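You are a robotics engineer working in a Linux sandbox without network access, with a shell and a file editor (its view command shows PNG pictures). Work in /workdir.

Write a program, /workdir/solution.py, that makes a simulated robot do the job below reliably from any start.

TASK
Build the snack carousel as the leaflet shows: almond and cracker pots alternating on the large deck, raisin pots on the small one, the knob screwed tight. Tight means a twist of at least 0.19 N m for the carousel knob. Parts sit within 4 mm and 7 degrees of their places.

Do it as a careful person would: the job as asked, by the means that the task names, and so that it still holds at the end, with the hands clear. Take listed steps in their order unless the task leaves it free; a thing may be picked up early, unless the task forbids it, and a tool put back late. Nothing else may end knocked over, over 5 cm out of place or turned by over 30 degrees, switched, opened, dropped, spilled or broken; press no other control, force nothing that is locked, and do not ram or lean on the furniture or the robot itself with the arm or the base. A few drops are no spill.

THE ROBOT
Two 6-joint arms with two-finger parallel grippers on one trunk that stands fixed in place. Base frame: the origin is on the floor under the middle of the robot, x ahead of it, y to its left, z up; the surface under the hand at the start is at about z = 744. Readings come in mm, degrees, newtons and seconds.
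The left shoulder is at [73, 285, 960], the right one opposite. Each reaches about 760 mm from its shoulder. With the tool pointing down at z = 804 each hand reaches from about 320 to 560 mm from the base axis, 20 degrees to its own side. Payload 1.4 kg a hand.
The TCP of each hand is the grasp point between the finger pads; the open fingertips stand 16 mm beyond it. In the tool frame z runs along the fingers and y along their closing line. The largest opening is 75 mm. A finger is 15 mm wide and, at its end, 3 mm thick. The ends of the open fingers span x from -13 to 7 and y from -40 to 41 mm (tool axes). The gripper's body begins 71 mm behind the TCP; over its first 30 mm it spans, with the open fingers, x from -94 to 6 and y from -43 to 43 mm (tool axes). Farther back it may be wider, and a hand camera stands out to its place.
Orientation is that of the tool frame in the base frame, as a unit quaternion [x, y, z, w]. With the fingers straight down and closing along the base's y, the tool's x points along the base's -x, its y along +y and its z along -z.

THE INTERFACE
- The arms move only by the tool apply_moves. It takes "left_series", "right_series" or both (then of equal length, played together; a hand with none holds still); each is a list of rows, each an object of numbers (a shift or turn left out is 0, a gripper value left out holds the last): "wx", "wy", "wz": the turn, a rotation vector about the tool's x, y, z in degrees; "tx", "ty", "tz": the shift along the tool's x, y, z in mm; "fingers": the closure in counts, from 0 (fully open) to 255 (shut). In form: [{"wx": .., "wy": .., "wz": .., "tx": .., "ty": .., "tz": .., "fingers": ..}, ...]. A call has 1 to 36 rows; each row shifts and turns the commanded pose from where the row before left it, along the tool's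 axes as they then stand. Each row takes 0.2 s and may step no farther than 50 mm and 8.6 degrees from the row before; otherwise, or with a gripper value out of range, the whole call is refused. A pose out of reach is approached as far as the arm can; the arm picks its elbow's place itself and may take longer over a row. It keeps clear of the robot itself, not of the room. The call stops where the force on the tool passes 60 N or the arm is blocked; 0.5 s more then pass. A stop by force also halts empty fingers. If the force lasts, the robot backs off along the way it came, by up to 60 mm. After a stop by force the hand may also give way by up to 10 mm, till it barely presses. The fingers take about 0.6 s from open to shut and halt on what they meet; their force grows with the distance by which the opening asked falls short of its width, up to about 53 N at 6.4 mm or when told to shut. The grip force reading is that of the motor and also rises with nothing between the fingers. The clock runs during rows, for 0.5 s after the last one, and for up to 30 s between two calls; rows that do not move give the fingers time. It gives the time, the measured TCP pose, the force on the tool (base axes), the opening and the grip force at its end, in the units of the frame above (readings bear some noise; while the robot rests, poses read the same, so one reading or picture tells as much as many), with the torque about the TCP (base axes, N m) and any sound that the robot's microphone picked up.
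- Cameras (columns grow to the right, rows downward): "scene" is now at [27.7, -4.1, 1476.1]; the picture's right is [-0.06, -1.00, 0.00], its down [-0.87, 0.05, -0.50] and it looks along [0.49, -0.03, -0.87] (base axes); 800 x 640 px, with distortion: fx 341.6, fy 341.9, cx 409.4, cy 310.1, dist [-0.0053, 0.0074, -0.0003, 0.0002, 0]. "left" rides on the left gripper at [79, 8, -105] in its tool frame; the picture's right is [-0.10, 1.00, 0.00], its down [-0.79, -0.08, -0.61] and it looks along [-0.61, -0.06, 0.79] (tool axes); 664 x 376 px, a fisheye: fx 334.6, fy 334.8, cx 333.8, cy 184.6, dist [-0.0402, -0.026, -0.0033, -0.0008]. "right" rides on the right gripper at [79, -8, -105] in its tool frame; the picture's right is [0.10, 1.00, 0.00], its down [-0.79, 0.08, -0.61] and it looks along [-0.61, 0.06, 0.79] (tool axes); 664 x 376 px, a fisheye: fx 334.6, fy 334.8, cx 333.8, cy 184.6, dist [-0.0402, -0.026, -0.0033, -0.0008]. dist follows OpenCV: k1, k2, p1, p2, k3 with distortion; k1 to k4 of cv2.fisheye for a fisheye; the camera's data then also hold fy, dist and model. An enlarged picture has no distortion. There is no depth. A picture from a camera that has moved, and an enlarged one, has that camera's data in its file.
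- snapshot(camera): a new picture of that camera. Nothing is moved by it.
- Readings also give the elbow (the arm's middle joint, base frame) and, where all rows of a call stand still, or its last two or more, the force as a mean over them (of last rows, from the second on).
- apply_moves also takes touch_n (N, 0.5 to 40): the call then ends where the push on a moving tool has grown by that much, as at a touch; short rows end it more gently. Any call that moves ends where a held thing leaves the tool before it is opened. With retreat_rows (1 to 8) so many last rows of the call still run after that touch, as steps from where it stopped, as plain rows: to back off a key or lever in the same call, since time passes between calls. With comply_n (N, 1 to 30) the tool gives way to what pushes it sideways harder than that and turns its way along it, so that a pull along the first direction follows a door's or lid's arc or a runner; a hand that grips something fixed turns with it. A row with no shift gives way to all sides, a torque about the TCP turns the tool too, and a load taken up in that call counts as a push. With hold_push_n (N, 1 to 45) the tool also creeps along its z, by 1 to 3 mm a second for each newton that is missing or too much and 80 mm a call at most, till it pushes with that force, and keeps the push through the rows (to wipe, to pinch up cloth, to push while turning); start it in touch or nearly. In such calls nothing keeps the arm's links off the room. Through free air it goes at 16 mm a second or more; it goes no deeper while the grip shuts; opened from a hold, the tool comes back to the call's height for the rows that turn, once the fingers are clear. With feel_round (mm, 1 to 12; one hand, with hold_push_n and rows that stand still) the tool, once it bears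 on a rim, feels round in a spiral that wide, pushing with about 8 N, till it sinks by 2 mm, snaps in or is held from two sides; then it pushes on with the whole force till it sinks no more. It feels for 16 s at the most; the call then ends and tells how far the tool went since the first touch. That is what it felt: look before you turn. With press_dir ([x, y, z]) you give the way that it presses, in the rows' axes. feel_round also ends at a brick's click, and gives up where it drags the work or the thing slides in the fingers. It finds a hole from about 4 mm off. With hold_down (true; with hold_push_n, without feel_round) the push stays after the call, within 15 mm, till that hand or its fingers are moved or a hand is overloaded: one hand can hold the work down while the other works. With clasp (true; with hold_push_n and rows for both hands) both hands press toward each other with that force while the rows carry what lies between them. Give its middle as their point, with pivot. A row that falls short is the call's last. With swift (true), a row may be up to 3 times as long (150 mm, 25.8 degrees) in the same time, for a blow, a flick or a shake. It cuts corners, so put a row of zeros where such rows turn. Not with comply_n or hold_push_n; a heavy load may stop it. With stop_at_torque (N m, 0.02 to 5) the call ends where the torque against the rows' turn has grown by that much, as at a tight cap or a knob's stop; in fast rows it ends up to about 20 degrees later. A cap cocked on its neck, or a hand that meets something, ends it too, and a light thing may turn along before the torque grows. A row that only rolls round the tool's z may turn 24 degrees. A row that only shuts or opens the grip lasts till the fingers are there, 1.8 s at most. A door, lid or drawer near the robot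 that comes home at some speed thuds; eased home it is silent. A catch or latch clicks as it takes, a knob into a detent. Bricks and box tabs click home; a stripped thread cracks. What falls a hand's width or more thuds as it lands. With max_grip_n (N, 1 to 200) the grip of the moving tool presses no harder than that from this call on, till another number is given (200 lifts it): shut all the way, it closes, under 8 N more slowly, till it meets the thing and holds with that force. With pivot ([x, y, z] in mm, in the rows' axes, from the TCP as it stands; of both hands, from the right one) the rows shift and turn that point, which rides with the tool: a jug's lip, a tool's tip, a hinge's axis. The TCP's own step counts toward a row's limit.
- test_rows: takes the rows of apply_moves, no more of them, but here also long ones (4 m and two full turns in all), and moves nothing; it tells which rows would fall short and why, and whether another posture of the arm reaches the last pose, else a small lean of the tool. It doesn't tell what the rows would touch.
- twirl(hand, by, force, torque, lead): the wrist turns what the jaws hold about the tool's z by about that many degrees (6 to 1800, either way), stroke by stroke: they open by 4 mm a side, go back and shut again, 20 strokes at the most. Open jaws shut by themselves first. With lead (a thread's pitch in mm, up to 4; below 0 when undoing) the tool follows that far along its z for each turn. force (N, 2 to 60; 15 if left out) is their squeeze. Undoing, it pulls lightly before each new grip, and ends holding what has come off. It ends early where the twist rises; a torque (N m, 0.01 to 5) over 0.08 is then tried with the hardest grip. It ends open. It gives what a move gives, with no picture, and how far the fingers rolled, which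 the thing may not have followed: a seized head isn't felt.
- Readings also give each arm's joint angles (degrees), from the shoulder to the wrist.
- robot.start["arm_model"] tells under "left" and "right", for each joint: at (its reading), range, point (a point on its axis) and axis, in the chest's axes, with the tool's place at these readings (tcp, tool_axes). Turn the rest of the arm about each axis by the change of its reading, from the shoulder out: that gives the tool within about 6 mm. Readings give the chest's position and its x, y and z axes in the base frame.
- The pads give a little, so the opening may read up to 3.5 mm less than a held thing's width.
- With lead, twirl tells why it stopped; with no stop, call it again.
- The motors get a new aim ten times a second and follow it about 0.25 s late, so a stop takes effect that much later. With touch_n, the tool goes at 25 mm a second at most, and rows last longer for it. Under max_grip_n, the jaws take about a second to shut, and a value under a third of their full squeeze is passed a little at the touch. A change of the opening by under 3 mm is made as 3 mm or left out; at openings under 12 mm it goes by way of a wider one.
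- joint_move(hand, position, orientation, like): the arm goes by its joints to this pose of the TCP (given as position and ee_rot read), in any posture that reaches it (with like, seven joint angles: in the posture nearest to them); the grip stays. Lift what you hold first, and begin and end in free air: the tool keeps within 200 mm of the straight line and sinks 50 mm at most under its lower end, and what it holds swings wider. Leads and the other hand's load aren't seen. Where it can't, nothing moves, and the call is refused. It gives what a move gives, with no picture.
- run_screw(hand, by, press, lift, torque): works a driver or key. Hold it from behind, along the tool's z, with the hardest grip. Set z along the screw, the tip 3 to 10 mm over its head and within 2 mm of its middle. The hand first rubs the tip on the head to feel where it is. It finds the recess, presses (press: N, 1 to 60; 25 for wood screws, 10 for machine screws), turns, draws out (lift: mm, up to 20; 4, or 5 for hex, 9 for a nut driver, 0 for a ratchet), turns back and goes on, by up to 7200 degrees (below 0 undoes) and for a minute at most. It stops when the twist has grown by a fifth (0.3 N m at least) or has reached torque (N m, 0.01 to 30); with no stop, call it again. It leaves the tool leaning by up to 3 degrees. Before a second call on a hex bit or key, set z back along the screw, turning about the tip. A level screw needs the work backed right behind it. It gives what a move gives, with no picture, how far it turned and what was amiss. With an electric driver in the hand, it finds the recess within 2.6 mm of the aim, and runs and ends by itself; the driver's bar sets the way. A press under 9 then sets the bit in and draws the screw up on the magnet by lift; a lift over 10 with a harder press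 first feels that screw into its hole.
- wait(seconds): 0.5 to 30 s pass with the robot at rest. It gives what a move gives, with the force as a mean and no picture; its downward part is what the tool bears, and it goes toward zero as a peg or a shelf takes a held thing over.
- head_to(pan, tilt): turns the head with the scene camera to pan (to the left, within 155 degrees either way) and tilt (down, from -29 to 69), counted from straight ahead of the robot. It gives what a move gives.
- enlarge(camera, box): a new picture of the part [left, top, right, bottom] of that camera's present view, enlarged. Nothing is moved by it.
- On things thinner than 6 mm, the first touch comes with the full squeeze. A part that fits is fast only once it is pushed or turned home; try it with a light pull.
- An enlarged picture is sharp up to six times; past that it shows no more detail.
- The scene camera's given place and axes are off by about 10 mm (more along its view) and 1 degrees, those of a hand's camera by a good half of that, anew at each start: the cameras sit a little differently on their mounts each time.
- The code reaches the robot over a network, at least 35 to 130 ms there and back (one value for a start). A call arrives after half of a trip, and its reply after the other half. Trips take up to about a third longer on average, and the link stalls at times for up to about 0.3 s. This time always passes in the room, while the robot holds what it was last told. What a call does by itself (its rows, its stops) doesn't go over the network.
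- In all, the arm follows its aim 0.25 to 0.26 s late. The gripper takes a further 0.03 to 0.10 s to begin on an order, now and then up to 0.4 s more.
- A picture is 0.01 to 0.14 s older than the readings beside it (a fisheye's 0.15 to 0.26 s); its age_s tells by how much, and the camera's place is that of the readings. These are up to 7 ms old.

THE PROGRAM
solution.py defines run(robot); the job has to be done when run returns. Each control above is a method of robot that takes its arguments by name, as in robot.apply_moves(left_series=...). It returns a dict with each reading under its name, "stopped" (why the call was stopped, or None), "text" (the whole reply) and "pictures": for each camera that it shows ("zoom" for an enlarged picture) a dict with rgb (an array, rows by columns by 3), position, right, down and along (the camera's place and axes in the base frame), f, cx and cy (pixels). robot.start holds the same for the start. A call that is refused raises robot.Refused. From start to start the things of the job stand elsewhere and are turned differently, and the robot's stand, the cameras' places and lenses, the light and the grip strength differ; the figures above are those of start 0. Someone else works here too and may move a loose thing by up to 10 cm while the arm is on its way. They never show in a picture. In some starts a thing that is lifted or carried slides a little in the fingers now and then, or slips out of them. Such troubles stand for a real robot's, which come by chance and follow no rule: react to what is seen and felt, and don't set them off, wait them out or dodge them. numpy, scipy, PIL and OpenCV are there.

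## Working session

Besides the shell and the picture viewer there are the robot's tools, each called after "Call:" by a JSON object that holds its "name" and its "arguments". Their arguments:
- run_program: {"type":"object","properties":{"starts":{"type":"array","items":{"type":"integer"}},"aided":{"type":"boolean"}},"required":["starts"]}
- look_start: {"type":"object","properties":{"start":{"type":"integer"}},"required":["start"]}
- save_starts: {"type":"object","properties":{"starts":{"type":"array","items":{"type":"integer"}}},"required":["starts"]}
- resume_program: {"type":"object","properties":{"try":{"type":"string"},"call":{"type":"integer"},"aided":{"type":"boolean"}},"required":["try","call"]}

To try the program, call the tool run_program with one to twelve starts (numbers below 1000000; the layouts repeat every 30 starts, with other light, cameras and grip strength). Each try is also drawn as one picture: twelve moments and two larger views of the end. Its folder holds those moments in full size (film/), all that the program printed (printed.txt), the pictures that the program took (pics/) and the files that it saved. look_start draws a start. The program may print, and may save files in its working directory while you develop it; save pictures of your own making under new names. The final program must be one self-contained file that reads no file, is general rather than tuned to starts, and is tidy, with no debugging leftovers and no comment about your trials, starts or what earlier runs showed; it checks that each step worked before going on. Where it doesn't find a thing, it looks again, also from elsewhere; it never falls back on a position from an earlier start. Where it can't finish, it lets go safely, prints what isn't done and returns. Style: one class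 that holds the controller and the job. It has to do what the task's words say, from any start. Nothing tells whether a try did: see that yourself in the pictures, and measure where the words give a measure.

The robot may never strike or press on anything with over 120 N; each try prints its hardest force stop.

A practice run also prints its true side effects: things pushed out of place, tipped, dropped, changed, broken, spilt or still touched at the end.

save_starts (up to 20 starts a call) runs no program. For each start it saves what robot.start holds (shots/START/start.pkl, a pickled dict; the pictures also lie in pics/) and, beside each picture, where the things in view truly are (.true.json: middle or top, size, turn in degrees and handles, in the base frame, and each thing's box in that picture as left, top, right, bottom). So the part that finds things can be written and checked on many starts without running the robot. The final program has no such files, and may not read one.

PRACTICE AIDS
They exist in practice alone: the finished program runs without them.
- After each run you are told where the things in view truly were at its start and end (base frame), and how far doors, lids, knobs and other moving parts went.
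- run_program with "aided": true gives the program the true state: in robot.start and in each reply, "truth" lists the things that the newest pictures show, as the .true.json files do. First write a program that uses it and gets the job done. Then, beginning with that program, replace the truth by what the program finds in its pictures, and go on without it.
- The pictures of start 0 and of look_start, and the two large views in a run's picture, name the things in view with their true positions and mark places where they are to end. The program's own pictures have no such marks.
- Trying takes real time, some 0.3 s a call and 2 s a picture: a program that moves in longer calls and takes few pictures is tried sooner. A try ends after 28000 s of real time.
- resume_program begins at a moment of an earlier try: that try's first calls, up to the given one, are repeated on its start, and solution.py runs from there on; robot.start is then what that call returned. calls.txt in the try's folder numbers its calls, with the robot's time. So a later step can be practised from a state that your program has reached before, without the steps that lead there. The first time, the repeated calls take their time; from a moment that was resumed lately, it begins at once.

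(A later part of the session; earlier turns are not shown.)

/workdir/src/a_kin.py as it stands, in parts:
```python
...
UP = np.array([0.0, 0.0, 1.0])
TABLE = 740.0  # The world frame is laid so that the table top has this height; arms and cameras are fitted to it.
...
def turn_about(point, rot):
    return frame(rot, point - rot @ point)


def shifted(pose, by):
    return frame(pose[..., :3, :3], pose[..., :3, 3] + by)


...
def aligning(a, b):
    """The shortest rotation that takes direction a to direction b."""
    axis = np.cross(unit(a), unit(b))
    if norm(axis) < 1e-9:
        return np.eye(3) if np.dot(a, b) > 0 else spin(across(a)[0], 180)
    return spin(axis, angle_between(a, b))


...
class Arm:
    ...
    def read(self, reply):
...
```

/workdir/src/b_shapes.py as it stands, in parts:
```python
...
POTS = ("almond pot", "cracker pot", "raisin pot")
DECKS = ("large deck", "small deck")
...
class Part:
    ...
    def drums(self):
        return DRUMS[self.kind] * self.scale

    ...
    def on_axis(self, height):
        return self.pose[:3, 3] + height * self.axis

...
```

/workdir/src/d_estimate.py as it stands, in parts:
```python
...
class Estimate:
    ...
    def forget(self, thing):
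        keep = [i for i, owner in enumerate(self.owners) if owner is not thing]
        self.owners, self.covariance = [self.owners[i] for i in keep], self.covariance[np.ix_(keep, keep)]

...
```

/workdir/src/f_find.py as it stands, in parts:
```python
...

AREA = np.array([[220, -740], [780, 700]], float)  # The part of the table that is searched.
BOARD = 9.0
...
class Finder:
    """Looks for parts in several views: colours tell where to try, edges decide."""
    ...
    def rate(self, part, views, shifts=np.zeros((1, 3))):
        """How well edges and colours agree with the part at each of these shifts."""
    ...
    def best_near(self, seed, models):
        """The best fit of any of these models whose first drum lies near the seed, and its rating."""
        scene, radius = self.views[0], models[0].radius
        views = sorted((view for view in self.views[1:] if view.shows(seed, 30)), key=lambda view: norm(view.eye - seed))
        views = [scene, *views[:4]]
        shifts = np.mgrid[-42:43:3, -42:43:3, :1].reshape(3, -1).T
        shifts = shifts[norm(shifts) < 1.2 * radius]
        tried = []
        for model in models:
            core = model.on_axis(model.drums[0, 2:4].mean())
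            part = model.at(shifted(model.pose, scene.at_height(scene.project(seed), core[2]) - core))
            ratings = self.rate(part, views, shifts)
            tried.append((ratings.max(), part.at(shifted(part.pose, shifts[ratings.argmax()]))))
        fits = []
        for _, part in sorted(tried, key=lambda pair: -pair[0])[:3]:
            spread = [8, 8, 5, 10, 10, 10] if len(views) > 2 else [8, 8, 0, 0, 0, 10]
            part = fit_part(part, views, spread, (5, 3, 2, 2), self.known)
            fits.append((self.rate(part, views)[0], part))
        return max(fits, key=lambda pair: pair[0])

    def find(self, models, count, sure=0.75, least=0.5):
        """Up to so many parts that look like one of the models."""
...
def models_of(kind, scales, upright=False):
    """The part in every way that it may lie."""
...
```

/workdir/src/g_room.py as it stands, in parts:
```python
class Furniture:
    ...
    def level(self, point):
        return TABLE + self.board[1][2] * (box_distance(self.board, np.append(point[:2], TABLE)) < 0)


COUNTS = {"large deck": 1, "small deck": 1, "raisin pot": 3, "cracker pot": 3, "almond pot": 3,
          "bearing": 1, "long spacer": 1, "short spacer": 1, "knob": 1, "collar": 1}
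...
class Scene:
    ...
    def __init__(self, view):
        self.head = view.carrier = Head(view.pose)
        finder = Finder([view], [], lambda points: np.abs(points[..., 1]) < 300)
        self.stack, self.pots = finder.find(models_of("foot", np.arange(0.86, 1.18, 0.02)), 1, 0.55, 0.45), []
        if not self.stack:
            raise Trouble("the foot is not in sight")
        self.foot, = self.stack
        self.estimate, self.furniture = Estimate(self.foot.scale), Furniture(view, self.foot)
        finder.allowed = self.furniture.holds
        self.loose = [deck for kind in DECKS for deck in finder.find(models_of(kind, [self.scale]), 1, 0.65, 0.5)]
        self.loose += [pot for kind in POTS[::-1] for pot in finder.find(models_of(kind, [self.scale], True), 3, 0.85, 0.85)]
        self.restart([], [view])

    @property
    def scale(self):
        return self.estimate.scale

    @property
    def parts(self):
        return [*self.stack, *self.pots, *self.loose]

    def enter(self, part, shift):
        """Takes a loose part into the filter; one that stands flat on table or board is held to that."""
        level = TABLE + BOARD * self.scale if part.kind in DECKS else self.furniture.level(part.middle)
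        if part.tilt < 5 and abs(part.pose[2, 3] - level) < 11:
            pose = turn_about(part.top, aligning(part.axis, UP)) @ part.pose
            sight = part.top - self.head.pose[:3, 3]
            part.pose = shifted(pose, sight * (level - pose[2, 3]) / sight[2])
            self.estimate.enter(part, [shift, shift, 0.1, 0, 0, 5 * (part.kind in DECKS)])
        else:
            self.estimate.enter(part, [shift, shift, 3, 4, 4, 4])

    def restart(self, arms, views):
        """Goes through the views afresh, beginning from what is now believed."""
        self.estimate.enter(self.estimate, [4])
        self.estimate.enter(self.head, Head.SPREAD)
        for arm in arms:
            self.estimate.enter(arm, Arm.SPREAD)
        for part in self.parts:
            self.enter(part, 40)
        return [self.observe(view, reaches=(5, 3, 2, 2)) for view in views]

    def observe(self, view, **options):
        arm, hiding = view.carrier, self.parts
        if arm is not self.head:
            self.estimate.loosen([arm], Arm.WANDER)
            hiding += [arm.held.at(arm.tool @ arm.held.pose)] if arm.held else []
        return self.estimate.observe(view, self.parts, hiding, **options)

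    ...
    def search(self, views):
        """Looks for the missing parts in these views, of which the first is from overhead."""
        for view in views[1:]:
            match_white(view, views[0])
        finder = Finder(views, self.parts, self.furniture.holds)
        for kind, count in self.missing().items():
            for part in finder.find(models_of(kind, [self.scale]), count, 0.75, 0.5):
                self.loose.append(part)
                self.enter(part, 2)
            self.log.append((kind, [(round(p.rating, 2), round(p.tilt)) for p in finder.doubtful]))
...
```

View /workdir/m.png

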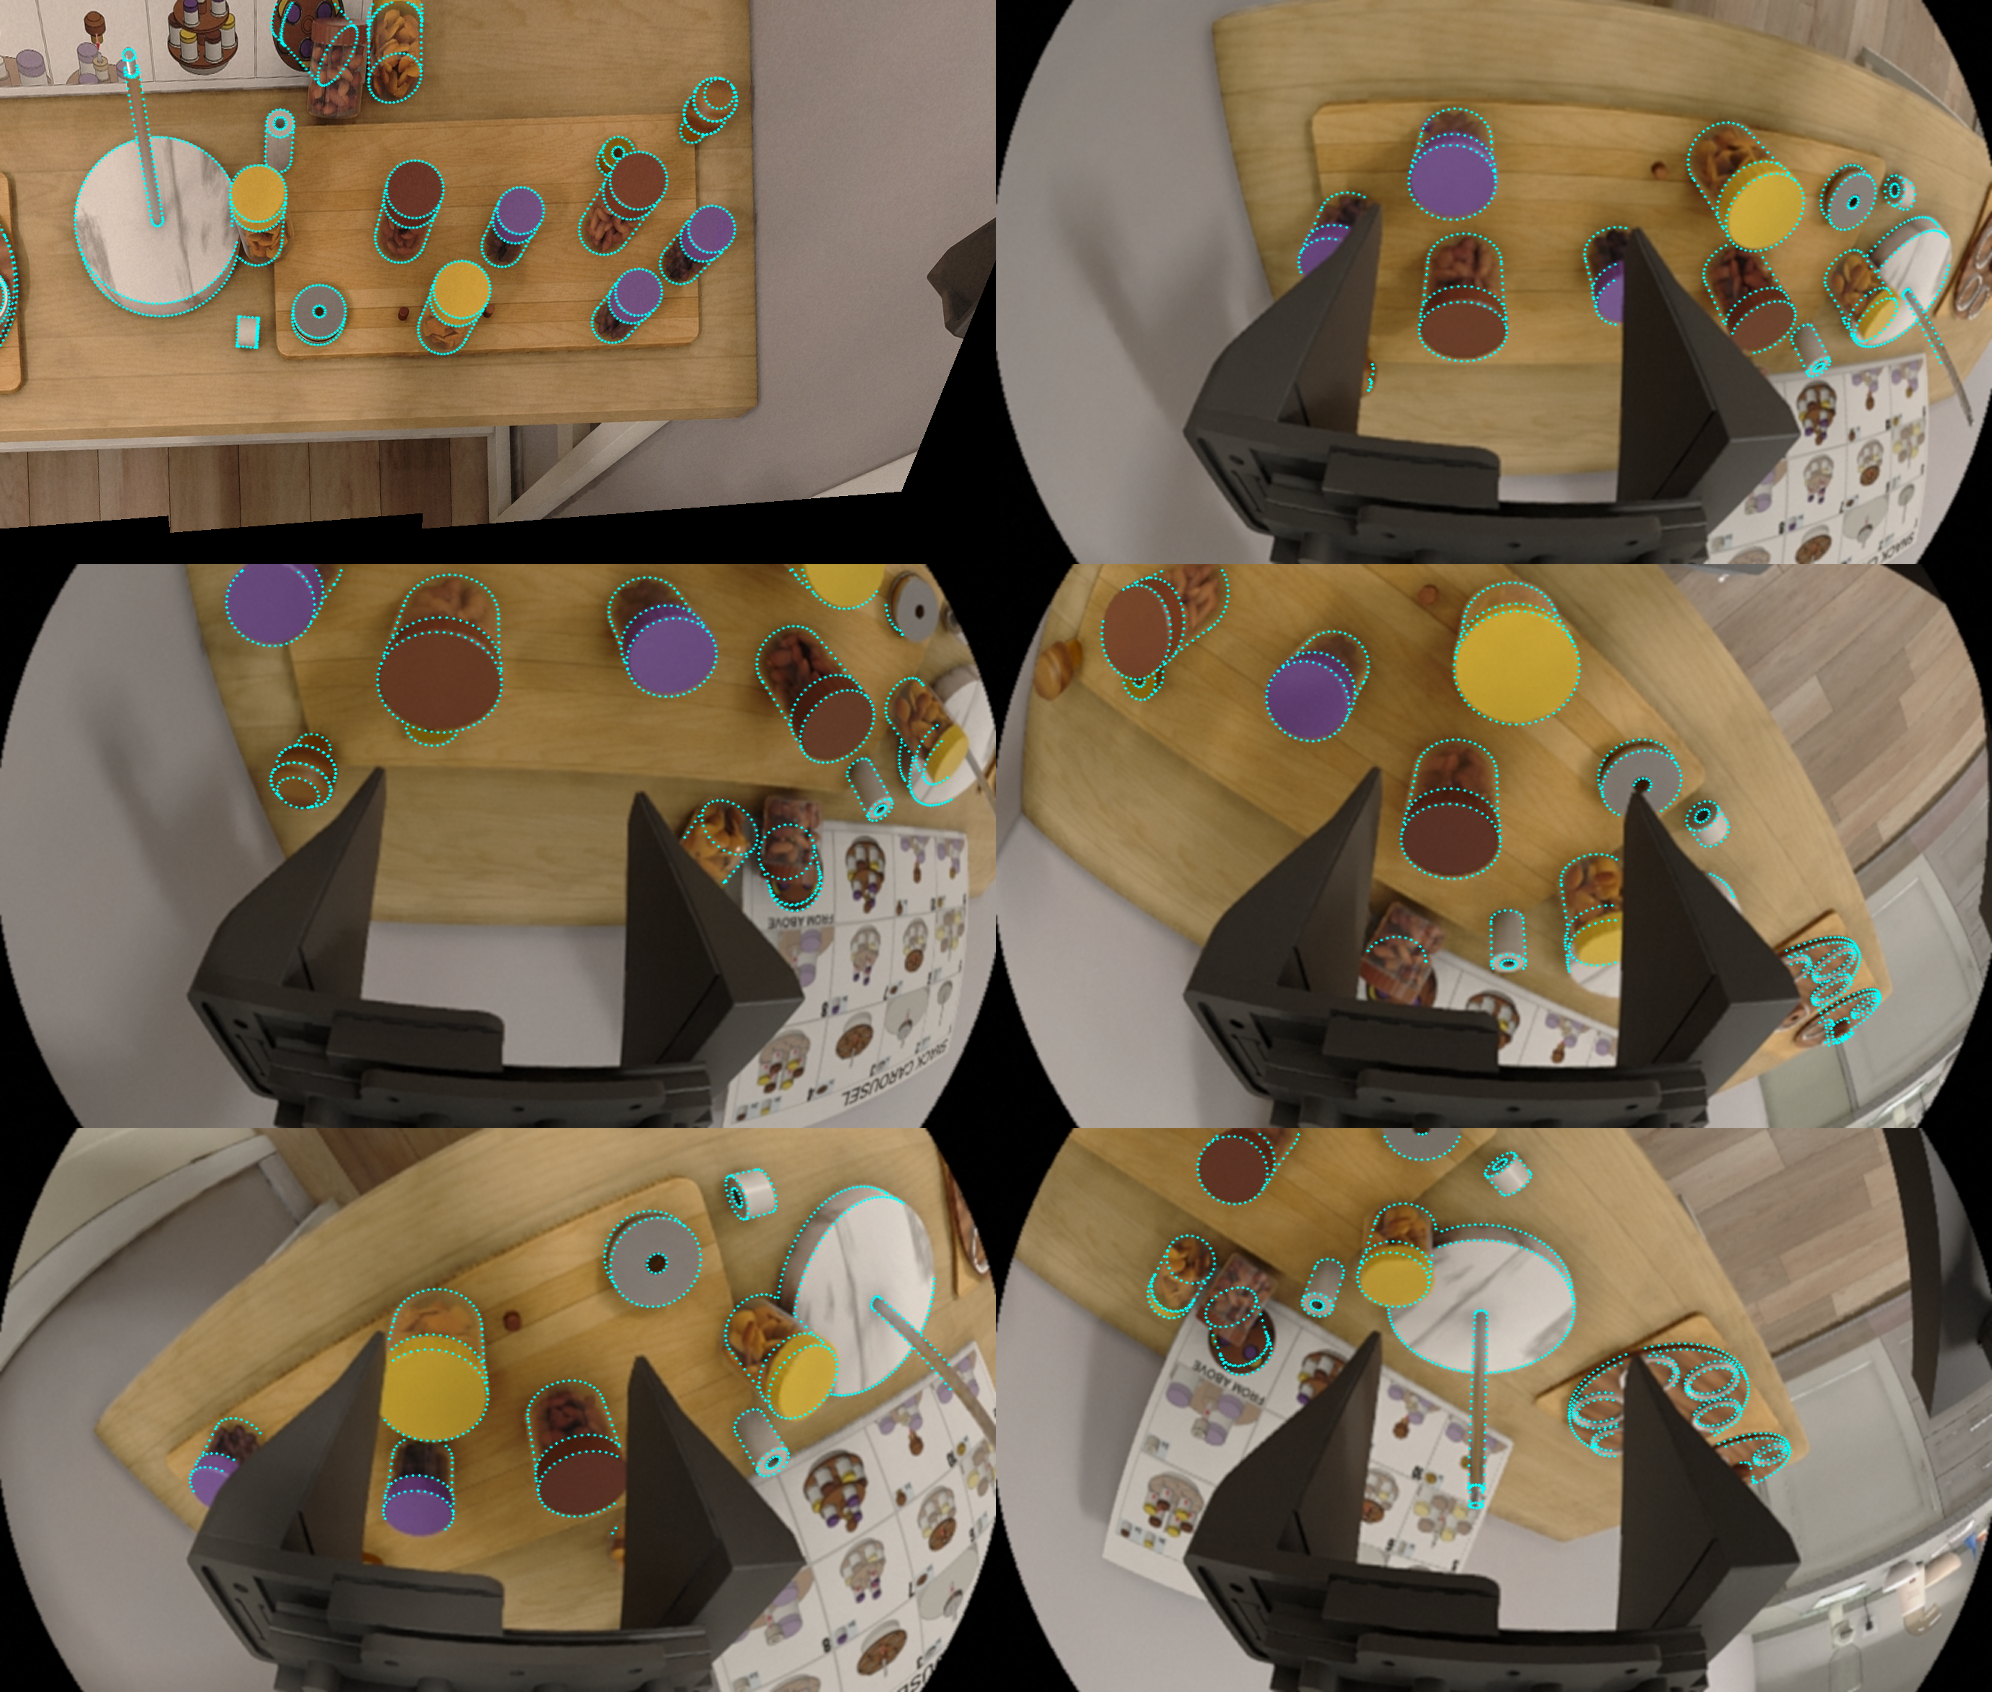

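```bash
cd /workdir && python3 - <<'E'
s=open('/workdir/src/g_room.py').read()
a=s.index('        self.loose += [pot for kind'); b=s.index('    @property\n    def scale')
s=s[:a]+'''        self.restart([], [view])
        for kind in POTS[::-1]:
            for pot in finder.find(models_of(kind, [self.scale], True), 3, 0.88, 0.88):
                sight = pot.top - view.eye
                pot.pose = shifted(pot.pose, sight * (self.furniture.level(pot.middle) - pot.lowest) / sight[2])
                self.loose.append(pot)
                self.estimate.enter(pot, [40, 40, 3, 4, 4, 0])
        self.observe(view)

'''+s[b:]
a=s.index('    def enter(self, part'); b=s.index('    def restart')
s=s[:a]+'''    def enter(self, part, shift):
        """Takes a loose part into the filter; one that stands flat on table or board is held to that."""
        spread = np.array([shift, shift, 3, 4, 4, 4], float)
        if part.tilt < 5:
            part.pose = turn_about(part.on_axis(part.drums[0, 3]), aligning(part.axis, UP)) @ part.pose
            spread[3:] = 0, 0, 5 * (part.kind in DECKS)
            miss = min(TABLE + np.array([0, BOARD * self.scale]) - part.lowest, key=abs)
            if abs(miss) < 3.5:
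                part.pose, spread[2] = shifted(part.pose, miss * UP), 0.1
        self.estimate.enter(part, spread)

'''+s[b:]
a=s.index('        finder = Finder(views, self.parts'); b=s.index('        for kind, count in self.missing')
s=s[:a]+'''        finder = Finder(views, self.parts, self.furniture.holds)
        for part in [part for part in self.loose if finder.rate(part, views)[0] < SURE]:
            self.drop(part)
        finder.known = self.parts
'''+s[b:]
s=s.replace('''    def restart(''','''    def drop(self, part):
        self.loose.remove(part)
        self.estimate.forget(part)

    def restart(''').replace("count, 0.75, 0.5)","count, SURE, 0.5)").replace("COUNTS = {","SURE = 0.8\nCOUNTS = {")
open('/workdir/src/g_room.py','w').write(s)
s=open('/workdir/src/f_find.py').read()
s=s.replace("[780, 700]","[840, 700]")
s=s.replace('''            ratings = self.rate(part, views, shifts)
''','''            ratings = self.rate(part, views, shifts) * self.allowed(part.top + shifts)
''').replace("fits.append((self.rate(part, views)[0], part))","fits.append((self.rate(part, views)[0] * self.allowed(part.top), part))")
open('/workdir/src/f_find.py','w').write(s)
E
export OMP_NUM_THREADS=1 OPENBLAS_NUM_THREADS=1; time python3 findtest.py
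```

```text
0 9 ++++++ +++++++ 0.999 11s 5s min (0.87, 'small deck') ['knob e14 tilt 0/0 r1.02', 'bearing e1 tilt 12/0 r0.89']
1 9 ++++++ +++++++ 0.994 12s 4s min (0.81, 'almond pot') ['almond pot e171 tilt 17/0 r0.94', 'collar e4 tilt 11/0 r0.94', 'knob e10 tilt 42/0 r0.86']
2 6 ++++++ +++++++ 0.994 20s 13s min (0.77, 'raisin pot') ['raisin pot e12 tilt 0/0 r0.77']
3 7 ++++++ +++++++ 0.999 26s 18s min (0.65, 'knob') ['almond pot e1 tilt 178/0 r0.83', 'almond pot e9 tilt 16/0 r0.90', 'collar e6 tilt 10/0 r1.03', 'knob e501 tilt 43/0 r0.65']
4 7 ++++++ +++++++ 0.999 27s 19s min (0.56, 'raisin pot') ['almond pot e114 tilt 0/0 r1.01', 'collar e1 tilt 9/0 r0.86', 'knob e11 tilt 17/0 r0.59']
5 6 ++++++ +++++++ 0.996 22s 15s min (0.61, 'knob') ['almond pot e109 tilt 0/0 r0.95']
7 8 ++++++ +++++++ 0.993 22s 16s min (0.57, 'long spacer') ['almond pot e8 tilt 16/0 r0.84', 'long spacer e127 tilt 17/0 r0.57', 'short spacer e414 tilt 46/0 r0.64']
6 6 ++++++ +++++++ 0.997 29s 20s min (0.6, 'small deck') ['almond pot e84 tilt 15/0 r0.87', 'MISSING carousel knob 0', 'long spacer e429 tilt 68/0 r0.66', 'raisin pot e12 tilt 0/0 r1.02']
8 6 ++++++ +++++++ 0.993 16s 9s min (0.65, 'small deck') []
9 10 ++++++ +++++++ 0.997 18s 12s min (0.78, 'knob') ['almond pot e142 tilt 0/0 r0.88']
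10 9 ++++++ +++++++ 0.994 11s 5s min (0.88, 'almond pot') ['knob e9 tilt 46/0 r1.00']
11 7 ++++++ +++++++ 0.998 18s 12s min (0.68, 'knob') ['knob e472 tilt 41/0 r0.68']
12 7 ++++++++ +++++++++ 1.001 17s 10s min (0.81, 'raisin pot') ['knob e6 tilt 41/0 r1.04']
13 6 ++++++++ +++++++++ 0.996 19s 12s min (0.62, 'collar') ['almond pot e165 tilt 0/0 r1.04', 'collar e440 tilt 44/0 r0.62', 'knob e9 tilt 45/0 r0.96']
14 7 ++++++++ +++++++++ 0.997 19s 12s min (0.82, 'long spacer') ['almond pot e180 tilt 0/0 r0.90']
16 8 ++++++++ +++++++++ 1.003 15s 8s min (0.88, 'raisin pot') ['knob e13 tilt 0/0 r0.90']
15 7 ++++++++++++ +++++++++++++ 1.001 18s 11s min (0.82, 'almond pot') ['almond pot e2 tilt 5/0 r0.82', 'knob e6 tilt 39/0 r0.93']
18 6 ++++++++ +++++++++ 1.001 14s 8s min (0.8, 'cracker pot') ['knob e12 tilt 42/0 r0.97']
19 9 ++++++++++++ +++++++++++++ 1.003 16s 8s min (0.88, 'almond pot') ['almond pot e167 tilt 0/0 r1.01']
21 8 ++++++++++++ +++++++++++++ 1.000 25s 17s min (0.63, 'knob') ['almond pot e2 tilt 171/12 r1.00', 'collar e1 tilt 7/0 r0.93', 'knob e272 tilt 18/0 r0.63']
20 6 ++++++++ +++++++++ 0.996 29s 22s min (0.69, 'cracker pot') ['almond pot e11 tilt 55/40 r0.80', 'knob e16 tilt 0/0 r0.94', 'cracker pot e3 tilt 94/90 r0.69']
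22 7 ++++++++ +++++++++ 0.997 17s 10s min (0.71, 'long spacer') ['almond pot e104 tilt 69/0 r0.81', 'knob e6 tilt 23/0 r0.95']
23 8 ++++++++ +++++++++ 1.003 19s 12s min (0.88, 'short spacer') ['knob e5 tilt 46/180 r0.89']
24 9 ++++++++ +++++++++ 0.999 16s 9s min (0.87, 'knob') []
25 6 ++++++++ +++++++++ 1.000 17s 10s min (0.9, 'long spacer') ['knob e14 tilt 0/0 r0.96']
26 7 ++++++++ +++++++++ 1.002 15s 8s min (0.83, 'small deck') ['almond pot e120 tilt 67/0 r0.89', 'collar e14 tilt 0/0 r0.97']
27 6 ++++++++ +++++++++ 1.001 18s 11s min (0.8, 'almond pot') ['knob e10 tilt 46/0 r0.97', 'short spacer e8 tilt 12/0 r0.90']
29 9 ++++++++++++ +++++++++++++ 1.002 17s 10s min (0.9, 'almond pot') ['raisin pot e15 tilt 0/0 r1.03']
real	4m27.293s
user	8m28.652s
sys	0m5.777s
```

```bash
cd /workdir && export OMP_NUM_THREADS=1 OPENBLAS_NUM_THREADS=1; python3 findtest.py 19; python3 findtest.py 9;  python3 findtest.py 13; python3 findtest.py 25
```

```text
19 9 ++++++++++++ +++++++++++++ 1.003 15s 7s min (0.88, 'almond pot') ['almond pot e167 tilt 0/0 r1.01']
     almond pot 0.79/87 0.88/67 0.59/66 1.01/0
     bearing 1.04/0
     long spacer 0.98/0
     short spacer 0.34/65 0.93/0
     knob 0.91/0
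     collar 0.42/21 1.13/0
9 10 ++++++ +++++++ 0.997 16s 11s min (0.78, 'knob') ['almond pot e142 tilt 0/0 r0.88']
     almond pot 0.84/65
     bearing 0.43/32 0.45/30 0.97/0
     long spacer 0.69/67 0.44/43 0.31/17 0.50/17 0.35/44 0.32/19 0.36/95 0.84/94
     short spacer 0.59/46 0.56/67 0.88/0
     knob 0.29/97 0.23/75 0.78/0 0.43/22 0.53/42 0.18/88 0.36/41 0.50/17 0.41/84 0.49/2 0.49/10 0.36/87
     collar 0.53/41 0.40/37 0.55/41 1.00/0
13 6 ++++++++ +++++++++ 0.996 17s 11s min (0.62, 'collar') ['almond pot e165 tilt 0/0 r1.04', 'collar e440 tilt 44/0 r0.62', 'knob e9 tilt 45/0 r0.96']
     raisin pot 1.01/90 0.96/93
     almond pot 0.54/90 0.60/67 0.83/68 0.43/177 1.00/13 0.69/179 1.04/0
     bearing 1.01/0
     long spacer 0.47/80 0.46/67 0.35/89 0.54/91 0.29/42 0.82/87
     short spacer 0.97/0
     knob 0.43/60 0.51/44 0.96/42
     collar 0.31/32 0.58/39 0.57/7 0.25/29 0.22/18 0.47/24 0.40/20 0.39/32 0.62/47 0.40/39 0.39/44 0.47/41
25 6 ++++++++ +++++++++ 1.000 15s 9s min (0.9, 'long spacer') ['knob e14 tilt 0/0 r0.96']
     raisin pot 0.96/90
     cracker pot 0.99/19
     almond pot 0.64/42 0.72/19 0.56/66 1.01/0 0.99/19 0.96/0
     bearing 0.58/33 0.47/33 0.98/0
     long spacer 0.54/44 0.90/90
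     short spacer 0.57/35 0.63/45 0.58/39 0.50/9 0.95/0
     knob 0.53/44 0.96/0
     collar 0.98/0
```

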